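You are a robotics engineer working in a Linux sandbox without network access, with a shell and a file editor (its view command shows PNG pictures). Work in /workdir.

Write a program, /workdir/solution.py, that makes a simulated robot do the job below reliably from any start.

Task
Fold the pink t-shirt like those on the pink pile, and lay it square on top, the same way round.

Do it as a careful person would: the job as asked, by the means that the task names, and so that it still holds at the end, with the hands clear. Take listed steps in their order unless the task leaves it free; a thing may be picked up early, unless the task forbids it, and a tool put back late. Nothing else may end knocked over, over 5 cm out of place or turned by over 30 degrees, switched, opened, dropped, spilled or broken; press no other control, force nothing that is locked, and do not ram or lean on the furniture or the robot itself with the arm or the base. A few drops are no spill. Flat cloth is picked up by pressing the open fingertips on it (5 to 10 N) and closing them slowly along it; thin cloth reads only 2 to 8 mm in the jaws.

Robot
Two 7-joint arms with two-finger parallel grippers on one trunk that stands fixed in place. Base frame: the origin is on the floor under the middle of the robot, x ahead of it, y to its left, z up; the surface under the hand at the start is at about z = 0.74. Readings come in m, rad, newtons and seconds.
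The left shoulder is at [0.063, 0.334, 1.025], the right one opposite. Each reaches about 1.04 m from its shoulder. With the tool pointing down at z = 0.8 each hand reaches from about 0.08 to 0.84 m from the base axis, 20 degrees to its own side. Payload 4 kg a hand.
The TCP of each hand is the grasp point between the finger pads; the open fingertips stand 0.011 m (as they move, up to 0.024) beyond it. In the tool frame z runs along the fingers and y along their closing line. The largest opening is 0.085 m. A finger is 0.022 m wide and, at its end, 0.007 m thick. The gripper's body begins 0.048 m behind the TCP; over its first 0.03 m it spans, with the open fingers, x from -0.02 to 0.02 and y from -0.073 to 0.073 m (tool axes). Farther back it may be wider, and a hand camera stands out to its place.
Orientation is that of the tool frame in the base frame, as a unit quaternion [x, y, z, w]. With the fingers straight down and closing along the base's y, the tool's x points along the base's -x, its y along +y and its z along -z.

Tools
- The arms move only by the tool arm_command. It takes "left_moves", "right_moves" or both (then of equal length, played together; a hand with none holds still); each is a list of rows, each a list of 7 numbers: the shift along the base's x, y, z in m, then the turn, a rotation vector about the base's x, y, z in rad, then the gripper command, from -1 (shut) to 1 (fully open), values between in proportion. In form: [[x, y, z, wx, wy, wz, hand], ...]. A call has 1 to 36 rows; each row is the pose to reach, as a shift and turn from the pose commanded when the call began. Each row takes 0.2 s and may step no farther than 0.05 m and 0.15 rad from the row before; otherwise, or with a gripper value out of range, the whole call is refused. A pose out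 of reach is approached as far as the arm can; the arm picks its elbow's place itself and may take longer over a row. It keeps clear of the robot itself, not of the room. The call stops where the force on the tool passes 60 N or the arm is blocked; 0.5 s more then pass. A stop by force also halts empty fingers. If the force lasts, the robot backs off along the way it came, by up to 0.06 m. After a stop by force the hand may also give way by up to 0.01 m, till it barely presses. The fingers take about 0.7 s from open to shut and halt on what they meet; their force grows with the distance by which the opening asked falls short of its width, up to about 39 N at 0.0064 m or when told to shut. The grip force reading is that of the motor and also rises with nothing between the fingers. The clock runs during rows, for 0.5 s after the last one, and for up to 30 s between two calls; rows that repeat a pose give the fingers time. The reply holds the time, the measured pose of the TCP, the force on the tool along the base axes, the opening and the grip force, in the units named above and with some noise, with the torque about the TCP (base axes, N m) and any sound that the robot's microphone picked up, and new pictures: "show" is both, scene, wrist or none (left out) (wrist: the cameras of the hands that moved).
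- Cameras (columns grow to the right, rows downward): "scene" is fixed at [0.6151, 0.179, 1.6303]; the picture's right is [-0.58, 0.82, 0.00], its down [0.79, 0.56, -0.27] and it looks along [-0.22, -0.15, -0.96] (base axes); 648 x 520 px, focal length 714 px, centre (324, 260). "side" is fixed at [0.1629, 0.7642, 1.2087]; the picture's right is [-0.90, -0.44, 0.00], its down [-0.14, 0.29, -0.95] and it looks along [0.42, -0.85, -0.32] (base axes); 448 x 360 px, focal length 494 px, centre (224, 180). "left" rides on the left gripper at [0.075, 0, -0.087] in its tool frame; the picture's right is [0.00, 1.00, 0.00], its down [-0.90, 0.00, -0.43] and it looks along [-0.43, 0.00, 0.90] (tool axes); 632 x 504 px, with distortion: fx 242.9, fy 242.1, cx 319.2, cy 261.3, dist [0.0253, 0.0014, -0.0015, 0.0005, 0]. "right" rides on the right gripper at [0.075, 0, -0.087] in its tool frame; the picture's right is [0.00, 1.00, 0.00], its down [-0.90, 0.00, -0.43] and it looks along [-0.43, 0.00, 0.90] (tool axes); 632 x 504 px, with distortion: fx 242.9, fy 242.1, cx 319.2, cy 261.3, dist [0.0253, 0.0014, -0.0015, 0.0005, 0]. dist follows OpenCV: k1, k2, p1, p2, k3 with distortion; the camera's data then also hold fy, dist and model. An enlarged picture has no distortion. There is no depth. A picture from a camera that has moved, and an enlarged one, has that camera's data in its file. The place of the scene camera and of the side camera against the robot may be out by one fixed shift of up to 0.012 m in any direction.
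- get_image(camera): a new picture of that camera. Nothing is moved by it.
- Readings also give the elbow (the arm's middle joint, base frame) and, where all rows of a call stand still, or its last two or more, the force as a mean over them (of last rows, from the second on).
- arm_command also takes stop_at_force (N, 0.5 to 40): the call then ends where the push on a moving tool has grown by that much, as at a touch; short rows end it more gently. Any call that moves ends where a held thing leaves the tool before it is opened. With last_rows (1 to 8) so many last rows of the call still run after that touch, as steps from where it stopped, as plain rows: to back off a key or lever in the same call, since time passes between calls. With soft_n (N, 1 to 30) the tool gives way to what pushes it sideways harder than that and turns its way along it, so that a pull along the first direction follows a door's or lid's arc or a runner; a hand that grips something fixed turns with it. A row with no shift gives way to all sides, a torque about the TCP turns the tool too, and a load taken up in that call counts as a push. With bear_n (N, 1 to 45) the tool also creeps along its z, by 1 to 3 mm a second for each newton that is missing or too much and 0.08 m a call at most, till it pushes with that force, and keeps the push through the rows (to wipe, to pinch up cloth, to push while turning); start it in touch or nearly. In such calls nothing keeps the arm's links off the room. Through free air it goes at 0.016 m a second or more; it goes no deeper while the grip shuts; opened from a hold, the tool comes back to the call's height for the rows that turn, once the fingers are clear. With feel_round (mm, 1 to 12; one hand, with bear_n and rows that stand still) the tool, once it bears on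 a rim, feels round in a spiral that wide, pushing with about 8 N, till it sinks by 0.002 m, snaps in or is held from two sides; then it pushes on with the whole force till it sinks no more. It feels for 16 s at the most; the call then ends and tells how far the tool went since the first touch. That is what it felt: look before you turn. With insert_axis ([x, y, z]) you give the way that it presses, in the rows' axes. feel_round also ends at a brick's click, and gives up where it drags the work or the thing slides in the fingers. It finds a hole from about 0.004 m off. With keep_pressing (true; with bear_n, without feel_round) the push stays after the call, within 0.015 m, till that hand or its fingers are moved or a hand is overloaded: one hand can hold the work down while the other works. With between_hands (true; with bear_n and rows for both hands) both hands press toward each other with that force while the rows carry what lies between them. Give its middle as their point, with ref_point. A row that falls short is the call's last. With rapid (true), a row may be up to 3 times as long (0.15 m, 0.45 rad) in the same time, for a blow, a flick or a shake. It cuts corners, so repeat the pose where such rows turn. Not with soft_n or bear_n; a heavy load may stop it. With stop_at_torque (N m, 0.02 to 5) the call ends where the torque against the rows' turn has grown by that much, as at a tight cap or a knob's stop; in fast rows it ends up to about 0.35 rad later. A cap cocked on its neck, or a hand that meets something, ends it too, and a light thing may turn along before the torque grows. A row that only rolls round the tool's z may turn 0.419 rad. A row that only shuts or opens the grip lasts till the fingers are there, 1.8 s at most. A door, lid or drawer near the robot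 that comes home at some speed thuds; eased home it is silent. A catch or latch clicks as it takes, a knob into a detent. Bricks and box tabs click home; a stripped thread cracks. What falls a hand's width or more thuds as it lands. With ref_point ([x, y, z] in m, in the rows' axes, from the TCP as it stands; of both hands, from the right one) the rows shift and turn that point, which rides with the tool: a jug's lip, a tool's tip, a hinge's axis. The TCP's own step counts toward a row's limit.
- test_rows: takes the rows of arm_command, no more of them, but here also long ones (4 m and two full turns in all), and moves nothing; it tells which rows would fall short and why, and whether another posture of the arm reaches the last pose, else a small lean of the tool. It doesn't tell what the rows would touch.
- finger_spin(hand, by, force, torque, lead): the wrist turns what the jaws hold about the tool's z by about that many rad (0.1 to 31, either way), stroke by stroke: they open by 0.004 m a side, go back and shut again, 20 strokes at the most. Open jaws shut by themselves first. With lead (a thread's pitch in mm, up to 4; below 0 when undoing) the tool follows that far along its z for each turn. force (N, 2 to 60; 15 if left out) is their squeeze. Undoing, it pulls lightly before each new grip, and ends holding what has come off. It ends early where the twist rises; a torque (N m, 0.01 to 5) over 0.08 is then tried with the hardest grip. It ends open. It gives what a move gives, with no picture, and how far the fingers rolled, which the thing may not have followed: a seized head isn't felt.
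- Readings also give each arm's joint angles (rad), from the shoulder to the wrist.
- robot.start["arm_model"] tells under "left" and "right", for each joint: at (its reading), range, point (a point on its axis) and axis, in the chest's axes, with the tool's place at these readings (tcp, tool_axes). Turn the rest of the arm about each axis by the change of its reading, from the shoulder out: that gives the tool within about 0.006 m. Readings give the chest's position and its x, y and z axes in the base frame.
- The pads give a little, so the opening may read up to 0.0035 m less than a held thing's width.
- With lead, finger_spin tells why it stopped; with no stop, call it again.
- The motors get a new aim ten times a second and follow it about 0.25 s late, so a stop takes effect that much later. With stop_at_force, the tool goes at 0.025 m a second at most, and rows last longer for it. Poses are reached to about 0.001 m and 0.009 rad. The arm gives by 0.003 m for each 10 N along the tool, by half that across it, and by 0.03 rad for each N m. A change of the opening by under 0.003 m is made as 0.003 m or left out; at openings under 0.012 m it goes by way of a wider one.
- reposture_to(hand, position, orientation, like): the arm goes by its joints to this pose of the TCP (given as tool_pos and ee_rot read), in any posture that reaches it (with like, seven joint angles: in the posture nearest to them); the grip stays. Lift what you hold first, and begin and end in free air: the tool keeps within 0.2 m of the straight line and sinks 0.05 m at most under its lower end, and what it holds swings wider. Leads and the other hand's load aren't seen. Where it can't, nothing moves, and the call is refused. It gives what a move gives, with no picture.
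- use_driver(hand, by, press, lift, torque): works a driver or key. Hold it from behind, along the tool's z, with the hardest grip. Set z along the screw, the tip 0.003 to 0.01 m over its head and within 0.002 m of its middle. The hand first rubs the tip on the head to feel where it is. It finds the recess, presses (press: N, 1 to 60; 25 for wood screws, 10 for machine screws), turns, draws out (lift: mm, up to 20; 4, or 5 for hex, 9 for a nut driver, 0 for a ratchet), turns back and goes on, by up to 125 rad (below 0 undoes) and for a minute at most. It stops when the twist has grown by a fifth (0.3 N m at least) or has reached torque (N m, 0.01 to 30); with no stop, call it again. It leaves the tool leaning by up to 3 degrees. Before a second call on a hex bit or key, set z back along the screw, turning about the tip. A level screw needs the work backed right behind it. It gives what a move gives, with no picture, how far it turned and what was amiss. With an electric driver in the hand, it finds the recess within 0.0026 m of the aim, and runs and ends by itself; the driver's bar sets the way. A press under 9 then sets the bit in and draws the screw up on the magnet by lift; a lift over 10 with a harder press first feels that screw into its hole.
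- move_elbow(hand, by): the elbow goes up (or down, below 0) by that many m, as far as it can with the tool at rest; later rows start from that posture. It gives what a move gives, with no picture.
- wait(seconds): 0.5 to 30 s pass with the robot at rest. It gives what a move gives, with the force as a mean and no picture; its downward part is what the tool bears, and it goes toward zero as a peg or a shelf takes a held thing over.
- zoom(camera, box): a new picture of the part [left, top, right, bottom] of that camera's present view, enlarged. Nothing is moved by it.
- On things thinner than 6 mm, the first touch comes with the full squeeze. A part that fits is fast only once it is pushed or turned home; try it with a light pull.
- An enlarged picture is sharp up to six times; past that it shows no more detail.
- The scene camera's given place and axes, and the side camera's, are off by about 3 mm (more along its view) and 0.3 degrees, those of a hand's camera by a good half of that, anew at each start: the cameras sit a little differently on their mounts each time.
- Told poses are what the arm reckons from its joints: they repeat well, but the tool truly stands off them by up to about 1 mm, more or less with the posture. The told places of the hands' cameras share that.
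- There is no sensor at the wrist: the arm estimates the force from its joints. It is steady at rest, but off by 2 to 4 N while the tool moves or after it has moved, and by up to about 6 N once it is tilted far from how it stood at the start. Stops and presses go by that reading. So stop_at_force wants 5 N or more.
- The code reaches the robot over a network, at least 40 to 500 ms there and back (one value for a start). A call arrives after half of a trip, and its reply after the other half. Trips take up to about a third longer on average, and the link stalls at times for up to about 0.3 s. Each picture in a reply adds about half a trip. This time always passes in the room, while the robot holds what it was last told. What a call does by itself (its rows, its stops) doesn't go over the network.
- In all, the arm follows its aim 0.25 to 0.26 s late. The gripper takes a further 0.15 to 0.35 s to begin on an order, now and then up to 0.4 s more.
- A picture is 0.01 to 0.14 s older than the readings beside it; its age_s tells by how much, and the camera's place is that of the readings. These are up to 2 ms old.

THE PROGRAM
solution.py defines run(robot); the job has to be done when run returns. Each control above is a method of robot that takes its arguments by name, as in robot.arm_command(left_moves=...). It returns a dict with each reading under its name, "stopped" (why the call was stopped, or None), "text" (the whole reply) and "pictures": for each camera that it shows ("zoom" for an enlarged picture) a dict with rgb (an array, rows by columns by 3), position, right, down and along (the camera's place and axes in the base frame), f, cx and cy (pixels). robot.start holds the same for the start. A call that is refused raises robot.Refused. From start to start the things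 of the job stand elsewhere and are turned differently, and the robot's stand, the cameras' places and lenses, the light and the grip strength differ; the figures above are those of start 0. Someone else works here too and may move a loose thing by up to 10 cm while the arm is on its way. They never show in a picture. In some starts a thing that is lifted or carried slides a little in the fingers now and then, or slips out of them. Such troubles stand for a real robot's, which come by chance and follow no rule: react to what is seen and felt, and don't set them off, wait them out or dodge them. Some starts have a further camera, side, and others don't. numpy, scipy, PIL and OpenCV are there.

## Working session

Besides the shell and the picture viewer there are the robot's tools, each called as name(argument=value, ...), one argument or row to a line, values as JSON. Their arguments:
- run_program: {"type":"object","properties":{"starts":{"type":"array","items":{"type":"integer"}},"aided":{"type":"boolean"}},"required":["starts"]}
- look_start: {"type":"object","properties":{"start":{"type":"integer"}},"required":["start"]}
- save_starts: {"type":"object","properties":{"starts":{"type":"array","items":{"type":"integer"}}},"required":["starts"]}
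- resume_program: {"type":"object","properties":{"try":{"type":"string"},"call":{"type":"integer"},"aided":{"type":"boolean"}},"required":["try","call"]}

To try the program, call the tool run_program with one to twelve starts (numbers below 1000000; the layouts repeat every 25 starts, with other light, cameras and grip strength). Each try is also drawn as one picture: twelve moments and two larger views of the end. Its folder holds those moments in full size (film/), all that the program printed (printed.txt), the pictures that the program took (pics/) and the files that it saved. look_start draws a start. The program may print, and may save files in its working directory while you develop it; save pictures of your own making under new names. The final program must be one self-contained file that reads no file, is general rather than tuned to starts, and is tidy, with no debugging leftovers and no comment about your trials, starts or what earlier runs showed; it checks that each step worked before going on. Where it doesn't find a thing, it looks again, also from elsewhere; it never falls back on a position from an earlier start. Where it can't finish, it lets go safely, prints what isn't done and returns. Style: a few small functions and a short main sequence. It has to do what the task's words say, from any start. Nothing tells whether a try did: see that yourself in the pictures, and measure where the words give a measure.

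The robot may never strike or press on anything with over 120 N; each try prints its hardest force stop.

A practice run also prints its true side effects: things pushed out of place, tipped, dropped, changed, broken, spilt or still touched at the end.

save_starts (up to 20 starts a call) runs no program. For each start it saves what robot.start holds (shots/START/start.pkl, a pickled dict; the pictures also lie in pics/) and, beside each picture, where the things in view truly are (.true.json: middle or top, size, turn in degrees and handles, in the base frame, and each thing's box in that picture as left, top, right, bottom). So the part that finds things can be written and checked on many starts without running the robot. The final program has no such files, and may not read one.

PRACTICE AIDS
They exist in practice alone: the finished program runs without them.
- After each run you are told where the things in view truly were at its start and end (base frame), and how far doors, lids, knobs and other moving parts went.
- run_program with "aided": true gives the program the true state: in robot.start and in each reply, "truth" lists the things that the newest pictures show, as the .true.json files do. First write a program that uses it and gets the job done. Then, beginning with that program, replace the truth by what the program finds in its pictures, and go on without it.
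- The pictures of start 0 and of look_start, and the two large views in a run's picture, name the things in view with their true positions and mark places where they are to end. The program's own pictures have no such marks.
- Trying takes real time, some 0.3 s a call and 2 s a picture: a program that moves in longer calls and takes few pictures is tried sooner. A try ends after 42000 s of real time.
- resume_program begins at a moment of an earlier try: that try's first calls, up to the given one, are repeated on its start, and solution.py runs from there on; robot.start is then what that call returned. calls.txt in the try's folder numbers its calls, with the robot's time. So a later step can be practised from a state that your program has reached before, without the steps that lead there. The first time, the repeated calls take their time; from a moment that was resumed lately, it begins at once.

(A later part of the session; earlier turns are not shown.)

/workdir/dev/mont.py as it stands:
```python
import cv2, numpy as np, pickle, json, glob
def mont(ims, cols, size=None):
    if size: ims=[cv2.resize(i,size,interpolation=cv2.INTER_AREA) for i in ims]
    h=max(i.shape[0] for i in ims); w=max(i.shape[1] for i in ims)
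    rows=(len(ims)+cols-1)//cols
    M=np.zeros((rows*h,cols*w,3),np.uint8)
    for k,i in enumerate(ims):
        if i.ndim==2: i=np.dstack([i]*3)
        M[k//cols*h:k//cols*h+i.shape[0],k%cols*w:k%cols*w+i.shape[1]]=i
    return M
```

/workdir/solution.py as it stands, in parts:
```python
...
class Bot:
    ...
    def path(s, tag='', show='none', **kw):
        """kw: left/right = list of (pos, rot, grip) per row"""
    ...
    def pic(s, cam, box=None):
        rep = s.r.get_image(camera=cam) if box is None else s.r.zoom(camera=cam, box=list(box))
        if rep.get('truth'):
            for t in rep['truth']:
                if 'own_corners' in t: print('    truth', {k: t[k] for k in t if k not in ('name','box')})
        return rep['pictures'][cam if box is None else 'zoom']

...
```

View /workdir/tmp/a.png

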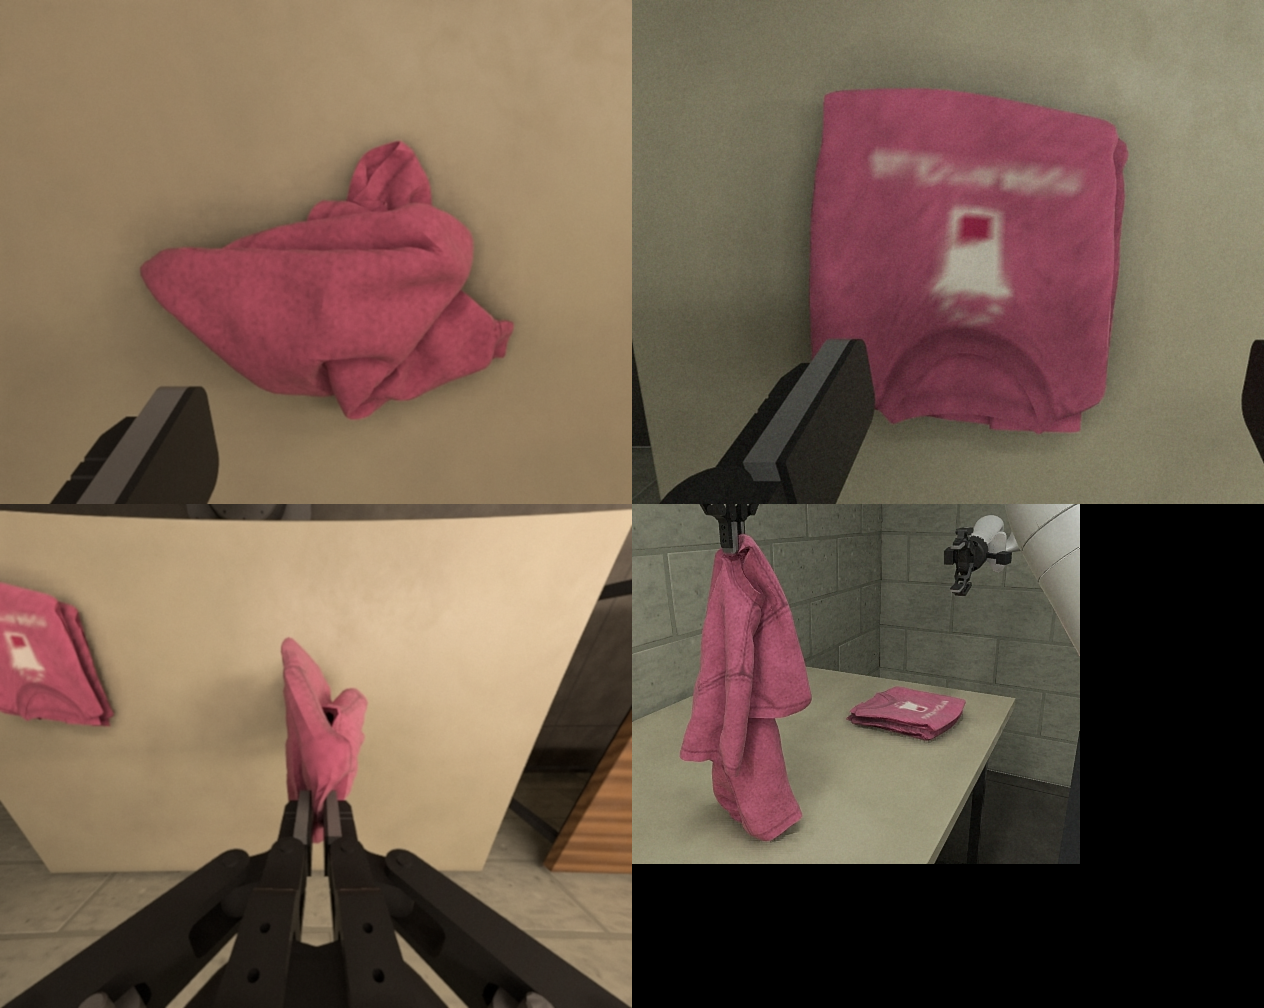

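View /workdir/tmp/b.png

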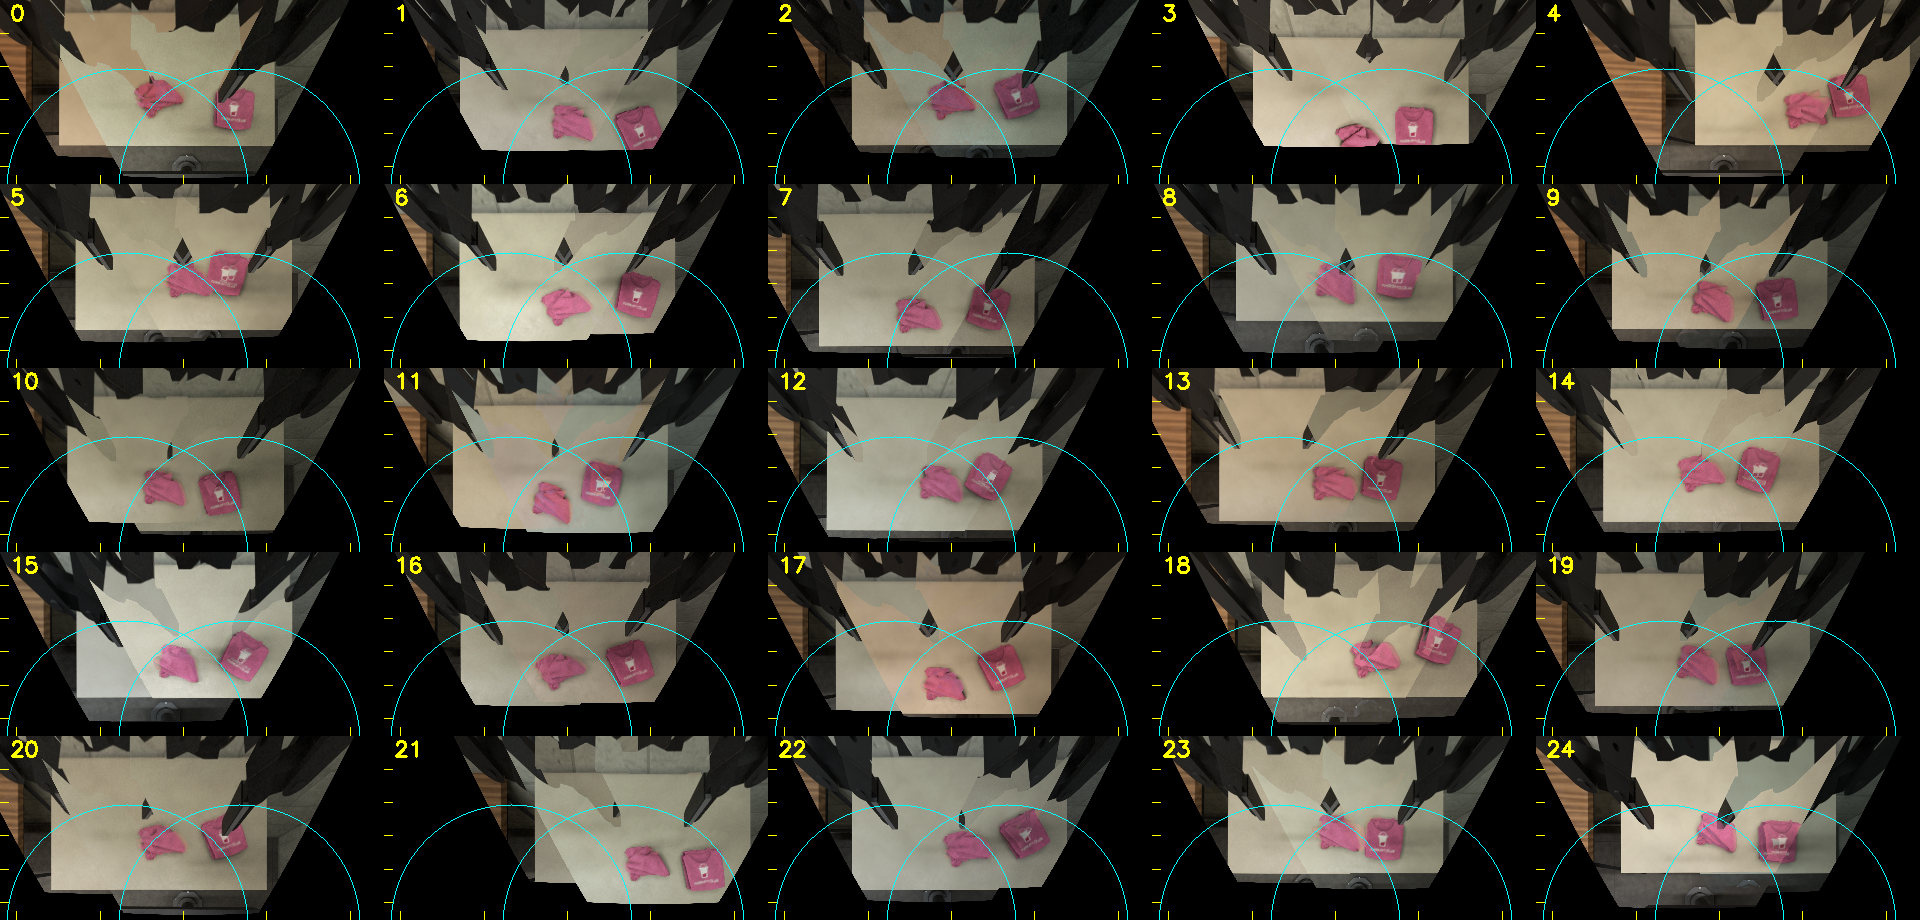

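```bash
cd /workdir; cat > dev/base.py <<'E'
import time, json, pickle
import numpy as np, cv2
from scipy import ndimage
from scipy.spatial.transform import Rotation as Rot

HANDS = ('left', 'right')
SHOULDER = {'left': np.array([0.063, 0.334, 1.025]), 'right': np.array([0.063, -0.334, 1.025])}
OTHER = {'left': 'right', 'right': 'left'}
SIDE = {'left': 1.0, 'right': -1.0}
TABLE = 0.74
TO_WRIST, UPPER, FORE = 0.31, 0.421, 0.315
RES = 0.002
X0, Y0, NX, NY = 0.1, -1.05, 550, 1000


def unit(v):
    return np.asarray(v, float) / (np.linalg.norm(v) + 1e-12)
def heading(a):
    return np.array([np.cos(a), np.sin(a)])
def angle(v):
    return np.arctan2(v[1], v[0])
def wrap(a, period=2 * np.pi):
    return (a + period / 2) % period - period / 2
def perp(v):
    return np.array([-v[1], v[0]])

def rotation(pose):
    """pose = x, y, z, yaw, lean x, lean y, opening"""
    return Rot.from_rotvec([pose[5], -pose[4], 0]) * Rot.from_rotvec([0, 0, pose[3]]) * Rot.from_quat([1, 0, 0, 0])

def azimuth(hand, p):
    return angle(np.asarray(p[:2]) - SHOULDER[hand][:2])

def slack(hand, pose):
    """Reach left to the arm at a pose, in m; below zero if out of reach."""
    z = rotation(pose).apply([0, 0, 1])
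    w = pose[:3] - TO_WRIST * z - SHOULDER[hand]
    d = np.linalg.norm(w)
    c = np.clip((FORE ** 2 + d * d - UPPER ** 2) / (2 * FORE * d), -1, 1)
    rise = np.arcsin(w[2] / d) - np.arccos(c)
    fore = np.append(unit(w[:2]) * np.cos(rise), np.sin(rise))
    bend = np.arccos(np.clip(fore @ z, -1, 1))
    return min(0.72 - d, d - 0.28, (1.95 - bend) * 0.3)

def pose_at(hand, p, yaw=None, lean=None, opening=0.0, least=0.0):
    """A pose at p, leaning away from the shoulder no more than the reach needs."""
    az = azimuth(hand, p)
    yaw = az if yaw is None else yaw
    if lean is not None:
        return np.array([*p, yaw, *lean, opening], float)
    poses = [np.array([*p, yaw, *(a * heading(az)), opening], float) for a in np.arange(least, 2.0, 0.05)]
    return next((q for q in poses if slack(hand, q) > 0.01), None) if any(slack(hand, q) > 0.01 for q in poses) else max(poses, key=lambda q: slack(hand, q))

def tip_length(opening):
    return 0.0245 - 0.0135 * (opening / 0.085) ** 2.2


class Arms:
    def __init__(self, robot):
        self.robot, self.reply = robot, robot.start
        self.t0 = time.time()
        self.pose = {h: self.measured(h) for h in HANDS}
        for h in HANDS:
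            w = self.width(h)
            self.pose[h][6] = 0.0 if w < 0.014 else min(w, 0.085)
        self.truth = None
        self.note(robot.start)

    def note(self, rep):
        for t in rep.get('truth') or []:
            if 'own_corners' in t: self.truth = t

    def width(self, h):
        return self.reply[h + '_grip_width']

    def measured(self, h):
        r = Rot.from_quat(self.reply[h + '_ee_rot'])
        z = r.apply([0, 0, 1])
        lean = unit(z[:2]) * np.arccos(np.clip(-z[2], -1, 1))
        yaw = angle((Rot.from_rotvec([lean[1], -lean[0], 0]).inv() * r).apply([1, 0, 0]))
        p = np.array(self.reply[h + '_tool_pos'])
        near = azimuth(h, p) - SIDE[h] * self.reply[h + '_joint angles'][6]
        return np.array([*p, near + wrap(yaw - near), *lean, 0.0])

    def log(self, tag):
        L = self.reply
        print(f"[{tag}] t={L['clock']:.1f} real={time.time()-self.t0:.0f}", *[f"{h[0]}:{np.round(self.measured(h)[:6],3).tolist()} F{L[h+'_force']} w{L[h+'_grip_width']:.4f}" for h in HANDS], (L['stopped'] or '')[:150], *[l[:170] for l in L['text'].split('\n') if 'reach' in l or 'sound' in l or 'short' in l], flush=True)

    def tell(self, tag=''):
        t = self.truth
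        if t: print('    truth', tag, t['own_corners'], 'neck', t['neck'], 'open', t['lies_open'], 'top', t['top_z'], flush=True)

    def play(self, rows, tag='', **options):
        hands = list(rows)
        for a in range(0, len(rows[hands[0]]), 36):
            moves = {}
            for h in hands:
                p0, r0 = self.pose[h][:3], rotation(self.pose[h]).inv()
                moves[h + '_moves'] = [[*map(float, q[:3] - p0), *map(float, (rotation(q) * r0).as_rotvec()), float(np.clip(q[6] / 0.0425 - 1, -1, 1))] for q in rows[h][a:a + 36]]
            self.reply = self.robot.arm_command(**moves, **options)
            self.note(self.reply)
            for h in hands:
                want, got = np.array(rows[h][a:a + 36][-1]), self.measured(h)
                got[3] = want[3] + wrap(got[3] - want[3]); got[6] = want[6]
                off = np.linalg.norm(got[:3] - want[:3]) > 0.004 or (rotation(got) * rotation(want).inv()).magnitude() > 0.03
                self.pose[h] = got if off or self.reply['stopped'] or 'bear_n' in options else want
            self.log(tag)
            if self.reply['stopped']:
                return False
        return True

    def move(self, tag='', step=0.045, hold=0, **kw):
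        """Through the way points given for each hand."""
        ways = {h: np.atleast_2d(kw.pop(h)) for h in HANDS if h in kw}
        rows = {h: [] for h in ways}
        last = {h: self.pose[h] for h in ways}
        turn = 0.4 if kw.get('rapid') else 0.135
        for k in range(max(map(len, ways.values()))):
            goal = {h: w[min(k, len(w) - 1)] for h, w in ways.items()}
            n = max(int(np.ceil(max(np.linalg.norm((goal[h] - last[h])[:3]) / step, np.linalg.norm((goal[h] - last[h])[3:6]) * 1.1 / turn, 1e-6))) for h in ways)
            for h in ways:
                rows[h] += list(np.linspace(last[h], goal[h], n + 1)[1:])
            last = goal
        for h in ways:
            rows[h] += [last[h]] * hold
        return self.play(rows, tag, **kw)

    def picture(self, cam, box=None):
        rep = self.robot.get_image(camera=cam) if box is None else self.robot.zoom(camera=cam, box=[int(v) for v in box])
        self.note(rep)
        return rep['pictures'][cam if box is None else 'zoom']


def project(pic, P):
    d = np.asarray(P, float) - pic['position']
    depth = np.maximum(d @ pic['along'], 1e-3)
    x, y = d @ pic['right'] / depth, d @ pic['down'] / depth
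    if pic.get('dist') is not None:
        k1, k2, p1, p2, k3 = pic['dist']; r2 = x * x + y * y
        k = 1 + r2 * (k1 + r2 * (k2 + r2 * k3))
        x, y = x * k + 2 * p1 * x * y + p2 * (r2 + 2 * x * x), y * k + p1 * (r2 + 2 * y * y) + 2 * p2 * x * y
    return np.stack([pic['cx'] + pic['f'] * x, pic['cy'] + pic.get('fy', pic['f']) * y], -1)

def view_pose(hand, target, height=0.5):
    """A pose from which the hand's camera sees the table round the target."""
    az = azimuth(hand, target)
    for lean in np.arange(0, 1.0, 0.05):
        p = np.asarray(target[:2]) - heading(az) * (height * np.tan(lean - 0.08) + 0.06)
        pose = pose_at(hand, [*p, TABLE + height], az, lean * heading(az), 0.085)
        if slack(hand, pose) > 0.01:
            break
    return pose
E
cat > dev/e2.py <<'E'
def pinch(a, h, xy, yaw=None, opening=0.04, variant=0):
    over = pose_at(h, [*xy, TABLE + tip_length(opening) + 0.012], yaw, opening=opening)
    high = over + [0, 0, 0.1, 0, 0, 0, 0]
    a.move('over', **{h: [high, over]})
    shut = over.copy(); shut[6] = 0
    if variant == 0:
        a.play({h: [over, over, shut]}, 'pinch', bear_n=7)
    elif variant == 1:
        a.play({h: [over]}, 'press', bear_n=7)
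        q = a.pose[h].copy(); q[2] -= 0.002
        a.play({h: [np.r_[q[:2], q[2] + tip_length(w) - tip_length(opening), q[3:6], w] for w in [0.033, 0.026, 0.019, 0.012, 0.005, 0, 0, 0]]}, 'shut')
    else:
        q = over.copy(); q[2] -= 0.011
        a.play({h: [q, q] + [np.r_[q[:2], q[2] + tip_length(w) - tip_length(opening) + 0.0001 * i, q[3:6], w] for i, w in enumerate([0.03, 0.02, 0.01, 0, 0])]}, 'shut')

def run(robot):
    a = Arms(robot)
    v = {0.4891: 0, 0.5042: 1, 0.4931: 2}[robot.start['left_tool_pos'][0]]
    t = a.truth
    c = np.array(t['centre'][:2])
    tgt = np.array(t['own_corners'][2][:2]) if v < 2 else min((np.array(p[:2]) for p in t['corners']), key=lambda p: p[1])
    tgt = tgt + unit(c - tgt) * 0.015
    a.move('home', left=pose_at('left', [0.45, 0.3, 1.05], opening=0.085), right=pose_at('right', [0.45, -0.3, 1.05], opening=0.085))
    pinch(a, 'left', tgt, variant=v)
    up = a.pose['left'] + [0, 0, 0.1, 0, 0, 0, 0]
    hang = pose_at('left', [0.6, 0.05, 1.48], least=1.2)
    a.move('lift', left=[up, hang], right=pose_at('right', [0.4, -0.35, 1.1], 1.0, 1.5 * heading(1.0), 0.085), step=0.07, rapid=True, hold=3)
    a.picture('right'); a.picture('side'); a.tell('hang')
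    a.move('lay', left=[pose_at('left', [0.58, 0.25, 1.15], least=0.6), pose_at('left', [0.55, 0.65, 0.85])], right=view_pose('right', [0.55, 0.2]), step=0.06, rapid=True)
    p = a.picture('right'); a.tell('laid')
    uv = project(p, [[x, y, TABLE] for x in (0.35, 0.8) for y in (-0.05, 0.65)])
    a.picture('right', [*np.clip(uv.min(0), 0, 600), *np.minimum(uv.max(0), [632, 504])])
    a.picture('scene')
E
cat dev/base.py dev/e2.py > solution.py
cat > dev/mock.py <<'E'
"""Kinematic stand-in for the robot: catches coding errors and unreachable poses before a real try."""
import pickle, numpy as np, json, glob
from scipy.spatial.transform import Rotation as Rot
class Mock:
    class Refused(Exception): pass
    def __init__(s, n, mod):
        s.start = pickle.load(open(f'/workdir/shots/{n}/start.pkl', 'rb')); s.mod = mod
        s.start['truth'] = [t for f in glob.glob(f'/workdir/shots/{n}/pics/*.true.json') for t in json.load(open(f))['things']]
        s.st = {k: v for k, v in s.start.items()}
    def arm_command(s, **kw):
        s.st = dict(s.st); k = 3 if kw.get('rapid') else 1
        for h in ('left', 'right'):
            rows = kw.get(h + '_moves')
            if not rows: continue
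            assert 1 <= len(rows) <= 36
            p0, r0 = np.array(s.st[h + '_tool_pos']), Rot.from_quat(s.st[h + '_ee_rot'])
            prev = np.zeros(7); worst = 1
            for r in map(np.array, rows):
                assert np.linalg.norm(r[:3] - prev[:3]) <= 0.05 * k + 1e-9, 'step'
                assert (Rot.from_rotvec(r[3:6]) * Rot.from_rotvec(prev[3:6]).inv()).magnitude() <= 0.15 * k, 'turn'
                prev = r
                R = Rot.from_rotvec(r[3:6]) * r0; z = R.apply([0, 0, 1]); l = z[:2] / (np.linalg.norm(z[:2]) + 1e-9) * np.arccos(np.clip(-z[2], -1, 1))
                worst = min(worst, s.mod.slack(h, np.r_[p0 + r[:3], 0, l, 0]))
            if worst < -0.005: print('   !! slack', h, round(worst, 3))
            s.st[h + '_tool_pos'] = list(p0 + r[:3]); s.st[h + '_ee_rot'] = list(R.as_quat()); s.st[h + '_grip_width'] = max(0.005, (r[6] + 1) * 0.0425)
            q = list(s.st[h + '_joint angles']); q[6] = 0; s.st[h + '_joint angles'] = q
            n = len(rows)
        s.st['clock'] += n * 0.2 + 0.5
        return s.st
    def get_image(s, camera): return s.st
    def zoom(s, camera, box): return {**s.st, 'pictures': {'zoom': s.st['pictures'][camera]}}
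if __name__ == '__main__':
    import sys; sys.path.insert(0, '/workdir'); import solution
    for n in sys.argv[1:]: solution.run(Mock(int(n), solution))
E
python3 dev/mock.py 0 2 | cut -c1-200
```

```text
[home] t=5.9 real=0 l:[0.45, 0.3, 1.05, -0.088, 0.0, 0.0] F[0.0, 0.0, 0.0] w0.0850 r:[0.45, -0.3, 1.05, 0.088, 0.0, 0.0] F[0.0, 0.0, 0.0] w0.0850 
[over] t=8.0 real=0 l:[0.515, 0.207, 0.774, -0.274, 0.0, 0.0] F[0.0, 0.0, 0.0] w0.0400 r:[0.45, -0.3, 1.05, 0.088, 0.0, 0.0] F[0.0, 0.0, 0.0] w0.0850 
[pinch] t=9.1 real=0 l:[0.515, 0.207, 0.774, -0.274, 0.0, 0.0] F[0.0, 0.0, 0.0] w0.0050 r:[0.45, -0.3, 1.05, 0.088, 0.0, 0.0] F[0.0, 0.0, 0.0] w0.0850 
[lift] t=13.2 real=0 l:[0.6, 0.05, 1.48, -0.486, 1.061, -0.561] F[0.0, 0.0, 0.0] w0.0050 r:[0.4, -0.35, 1.1, 1.0, 0.81, 1.262] F[0.0, 0.0, 0.0] w0.0850 
    truth hang [[0.564, 0.162, 0.742], [0.624, 0.145, 0.767], [0.502, 0.214, 0.742], [0.61, 0.068, 0.741]] neck [0.661, 0.273, 0.743] open 0.2 top 0.82
[lay] t=17.1 real=0 l:[0.55, 0.65, 0.85, 0.576, -0.0, -0.0] F[0.0, 0.0, 0.0] w0.0050 r:[0.434, 0.073, 1.24, 0.831, 0.202, 0.222] F[0.0, 0.0, 0.0] w0.0850 
    truth laid [[0.564, 0.162, 0.742], [0.624, 0.145, 0.767], [0.502, 0.214, 0.742], [0.61, 0.068, 0.741]] neck [0.661, 0.273, 0.743] open 0.2 top 0.82
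[home] t=5.5 real=0 l:[0.45, 0.3, 1.05, -0.088, 0.0, 0.0] F[0.0, 0.0, 0.0] w0.0850 r:[0.45, -0.3, 1.05, 0.088, -0.0, -0.0] F[0.0, 0.0, 0.0] w0.0850 
[over] t=8.8 real=0 l:[0.544, -0.125, 0.774, -0.762, 0.0, 0.0] F[0.0, 0.0, 0.0] w0.0400 r:[0.45, -0.3, 1.05, 0.088, -0.0, -0.0] F[0.0, 0.0, 0.0] w0.0850 
[shut] t=10.7 real=0 l:[0.544, -0.125, 0.766, -0.762, 0.0, 0.0] F[0.0, 0.0, 0.0] w0.0050 r:[0.45, -0.3, 1.05, 0.088, -0.0, -0.0] F[0.0, 0.0, 0.0] w0.0850 
[lift] t=14.8 real=0 l:[0.6, 0.05, 1.48, -0.486, 1.061, -0.561] F[0.0, 0.0, 0.0] w0.0050 r:[0.4, -0.35, 1.1, 1.0, 0.81, 1.262] F[0.0, 0.0, 0.0] w0.0850 
    truth hang [[0.542, 0.022, 0.742], [0.597, -0.005, 0.767], [0.489, 0.083, 0.742], [0.571, -0.079, 0.741]] neck [0.655, 0.115, 0.743] open 0.2 top 0.82
[lay] t=18.7 real=0 l:[0.55, 0.65, 0.85, 0.576, -0.0, 0.0] F[0.0, 0.0, 0.0] w0.0050 r:[0.434, 0.073, 1.24, 0.831, 0.202, 0.222] F[0.0, 0.0, 0.0] w0.0850 
    truth laid [[0.542, 0.022, 0.742], [0.597, -0.005, 0.767], [0.489, 0.083, 0.742], [0.571, -0.079, 0.741]] neck [0.655, 0.115, 0.743] open 0.2 top 0.82
```

run_program(
  starts=[0,1,2],
  aided=true,
)

```text
start 0: the program ran to its end; ended at 22 s after 10 calls; force stops 0; side effects: club tee is still touched; picture: runs/004_start0/film.png
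truly, at the start (base frame, m): pink t-shirt middle [0.614, 0.156, 0.766], its own corners (two of the hem, then the upper outer ends) [[0.564, 0.162, 0.742], [0.624, 0.145, 0.767], [0.502, 0.214, 0.742], [0.61, 0.068, 0.741]], the middle of its top edge [0.661, 0.273, 0.743], 20% lying open; folded pink t-shirt middle [0.54, -0.286, 0.771], turned -95.0 degrees
truly, at the end (base frame, m): pink t-shirt middle [0.6, 0.416, 0.758], its own corners (two of the hem, then the upper outer ends) [[0.552, 0.159, 0.747], [0.572, 0.318, 0.742], [0.537, 0.642, 0.82], [0.64, 0.273, 0.741]], the middle of its top edge [0.538, 0.457, 0.742], 37% lying open
[home] t=6.0 real=6 l:[0.45, 0.3, 1.05, -0.09, -0.002, 0.002] F[-0.3, -1.2, -1.5] w0.0851 r:[0.45, -0.301, 1.049, 0.084, -0.002, 0.006] F[0.2, 0.7, -0.1] w0.0851 
[over] t=8.1 real=11 l:[0.516, 0.206, 0.773, -0.275, -0.004, -0.001] F[1.2, -1.9, 1.9] w0.0400 r:[0.45, -0.3, 1.05, 0.088, -0.0, 0.006] F[0.2, 0.6, -0.1] w0.0851 
[pinch] t=10.5 real=38 l:[0.516, 0.207, 0.767, -0.275, -0.0, -0.002] F[-0.2, -1.2, 7.5] w0.0028 r:[0.45, -0.3, 1.05, 0.088, -0.0, 0.006] F[0.2, 0.7, -0.2] w0.0851 
[lift] t=16.5 real=143 l:[0.599, 0.05, 1.478, -0.481, 1.058, -0.555] F[-1.5, 0.9, -2.0] w0.0023 r:[0.4, -0.35, 1.1, 0.997, 0.81, 1.26] F[4.3, 2.4, 0.6] w0.0851 
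    truth hang [[0.594, 0.019, 0.944], [0.573, 0.048, 1.116], [0.616, 0.04, 1.454], [0.645, 0.115, 0.992]] neck [0.563, 0.032, 1.246] open 0.1 top 1.491
[lay] t=21.9 real=217 l:[0.549, 0.651, 0.848, 0.58, -0.002, -0.001] F[1.5, 0.2, 1.6] w0.0023 r:[0.434, 0.073, 1.24, 0.829, 0.204, 0.224] F[0.7, 1.5, 0.1] w0.0851 
    truth laid [[0.552, 0.159, 0.747], [0.572, 0.318, 0.742], [0.537, 0.642, 0.82], [0.64, 0.273, 0.741]] neck [0.538, 0.457, 0.742] open 0.37 top 0.834

start 1: the program ran to its end; ended at 39 s after 11 calls; force stops 0; side effects: club tee is still touched; picture: runs/004_start1/film.png
truly, at the start (base frame, m): pink t-shirt middle [0.459, -0.018, 0.766], its own corners (two of the hem, then the upper outer ends) [[0.419, 0.011, 0.742], [0.463, -0.033, 0.767], [0.389, 0.087, 0.742], [0.413, -0.093, 0.741]], the middle of its top edge [0.556, 0.062, 0.743], 20% lying open; folded pink t-shirt middle [0.43, -0.408, 0.771], turned -69.0 degrees; folded pink t-shirt middle [0.439, -0.397, 0.75], turned -72.0 degrees
truly, at the end (base frame, m): pink t-shirt middle [0.594, 0.411, 0.762], its own corners (two of the hem, then the upper outer ends) [[0.603, 0.226, 0.742], [0.539, 0.348, 0.742], [0.534, 0.643, 0.824], [0.674, 0.294, 0.741]], the middle of its top edge [0.524, 0.452, 0.742], 32% lying open
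[home] t=5.6 real=6 l:[0.45, 0.3, 1.05, -0.09, -0.002, 0.002] F[0.8, 0.5, -0.5] w0.0852 r:[0.45, -0.301, 1.05, 0.086, 0.004, 0.004] F[0.4, 1.4, 0.2] w0.0852 
[over] t=8.2 real=12 l:[0.397, 0.074, 0.773, -0.66, 0.001, 0.004] F[1.0, 0.2, 0.5] w0.0396 r:[0.45, -0.3, 1.05, 0.09, 0.004, 0.002] F[-0.3, 1.6, -0.2] w0.0852 
[press] t=9.0 real=21 l:[0.397, 0.074, 0.771, -0.66, 0.003, 0.003] F[1.9, -0.2, 0.9] w0.0396 r:[0.451, -0.3, 1.05, 0.09, 0.004, 0.002] F[-0.3, 1.6, -0.1] w0.0852 
[shut] t=26.2 real=241 l:[0.397, 0.074, 0.772, -0.66, 0.003, 0.003] F[1.6, -0.4, 0.8] w0.0024 r:[0.45, -0.3, 1.05, 0.09, 0.004, 0.002] F[-0.3, 1.6, -0.1] w0.0852 
[lift] t=32.2 real=328 l:[0.6, 0.05, 1.48, -0.486, 1.054, -0.559] F[2.8, 0.5, -3.0] w0.0020 r:[0.4, -0.35, 1.1, 0.995, 0.811, 1.261] F[1.3, 1.8, 1.2] w0.0852 
    truth hang [[0.624, 0.086, 0.938], [0.615, 0.089, 1.111], [0.619, 0.043, 1.454], [0.698, 0.061, 0.984]] neck [0.595, 0.103, 1.243] open 0.11 top 1.49
[lay] t=38.5 real=428 l:[0.551, 0.65, 0.851, 0.574, 0.001, -0.002] F[-0.5, 0.5, 0.6] w0.0020 r:[0.434, 0.073, 1.24, 0.829, 0.202, 0.218] F[1.2, 1.4, -0.3] w0.0852 
    truth laid [[0.603, 0.226, 0.742], [0.539, 0.348, 0.742], [0.534, 0.643, 0.824], [0.674, 0.294, 0.741]] neck [0.524, 0.452, 0.742] open 0.32 top 0.838

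start 2: the program ran to its end; ended at 30 s after 10 calls; force stops 0; side effects: club tee is still touched; picture: runs/004_start2/film.png
truly, at the start (base frame, m): pink t-shirt middle [0.589, 0.007, 0.766], its own corners (two of the hem, then the upper outer ends) [[0.542, 0.022, 0.742], [0.597, -0.005, 0.767], [0.489, 0.083, 0.742], [0.571, -0.079, 0.741]], the middle of its top edge [0.655, 0.115, 0.743], 20% lying open; folded pink t-shirt middle [0.613, -0.384, 0.771], turned -69.0 degrees; folded pink t-shirt middle [0.621, -0.372, 0.75], turned -72.0 degrees
truly, at the end (base frame, m): pink t-shirt middle [0.572, 0.476, 0.764], its own corners (two of the hem, then the upper outer ends) [[0.591, 0.487, 0.789], [0.542, 0.365, 0.741], [0.531, 0.295, 0.741], [0.601, 0.5, 0.795]], the middle of its top edge [0.596, 0.399, 0.765], 28% lying open
[home] t=5.7 real=7 l:[0.45, 0.3, 1.05, -0.088, 0.0, 0.0] F[-0.4, 0.0, 0.6] w0.0853 r:[0.45, -0.3, 1.05, 0.088, 0.002, 0.0] F[0.7, 1.3, 0.9] w0.0853 
[over] t=9.3 real=18 l:[0.543, -0.125, 0.774, -0.76, -0.002, 0.001] F[0.6, -0.2, 1.4] w0.0408 r:[0.45, -0.3, 1.05, 0.088, 0.002, 0.0] F[-0.4, 1.4, 0.3] w0.0853 
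[shut] t=17.2 real=166 l:[0.545, -0.126, 0.77, -0.764, 0.006, -0.0] F[0.4, 0.8, 6.8] w0.0041 r:[0.45, -0.3, 1.05, 0.088, 0.002, 0.0] F[-0.3, 1.2, 0.4] w0.0853 
[lift] t=23.0 real=250 l:[0.6, 0.05, 1.48, -0.482, 1.06, -0.558] F[3.0, 2.3, 1.7] w0.0035 r:[0.4, -0.35, 1.1, 1.001, 0.811, 1.263] F[2.6, 0.5, -2.3] w0.0853 
    truth hang [[0.613, -0.017, 1.296], [0.63, 0.127, 1.099], [0.622, 0.08, 1.053], [0.601, -0.028, 1.32]] neck [0.649, 0.015, 1.202] open 0.11 top 1.487
[lay] t=28.8 real=336 l:[0.55, 0.65, 0.851, 0.574, 0.004, 0.001] F[-0.1, 0.0, 0.6] w0.0035 r:[0.434, 0.073, 1.24, 0.83, 0.205, 0.217] F[0.0, 0.6, -0.8] w0.0853 
    truth laid [[0.591, 0.487, 0.789], [0.542, 0.365, 0.741], [0.531, 0.295, 0.741], [0.601, 0.5, 0.795]] neck [0.596, 0.399, 0.765] open 0.28 top 0.836
```

```bash
cd /workdir; ls runs
```

```text
003_start0
004_start0
004_start1
004_start2
```

```bash
cd /workdir; ls -l --time-style=full-iso runs/004_start*/printed.txt runs/004_start*/solution.py runs/004_start0/pics/*.png | awk '{print $7,$9}'; python3 - <<'E'
import sys; sys.path.insert(0,'dev')
from mont import *
ims=[]
for s in range(3):
    fs=sorted(glob.glob(f'runs/004_start{s}/pics/*.png'))[4:]
    ims+=[cv2.rotate(cv2.imread(fs[0]),cv2.ROTATE_180),cv2.imread(fs[2]),cv2.imread(fs[3])]
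cv2.imwrite('tmp/a.png',mont(ims,3,(560,446)))
E
```

```text
00:00:00.000000000 runs/004_start0/pics/000_left.png
00:00:00.000000000 runs/004_start0/pics/000_right.png
00:00:00.000000000 runs/004_start0/pics/000_scene.png
00:00:00.000000000 runs/004_start0/pics/000_side.png
00:00:00.000000000 runs/004_start0/pics/007_right.png
00:00:00.000000000 runs/004_start0/pics/008_side.png
00:00:00.000000000 runs/004_start0/pics/011_right.png
00:00:00.000000000 runs/004_start0/pics/012_zoom.png
00:00:00.000000000 runs/004_start0/pics/013_scene.png
03:04:01.107294978 runs/004_start0/printed.txt
03:00:21.241823319 runs/004_start0/solution.py
03:07:32.683302711 runs/004_start1/printed.txt
03:00:20.928917837 runs/004_start1/solution.py
03:06:01.295299371 runs/004_start2/printed.txt
03:00:21.035858631 runs/004_start2/solution.py
```

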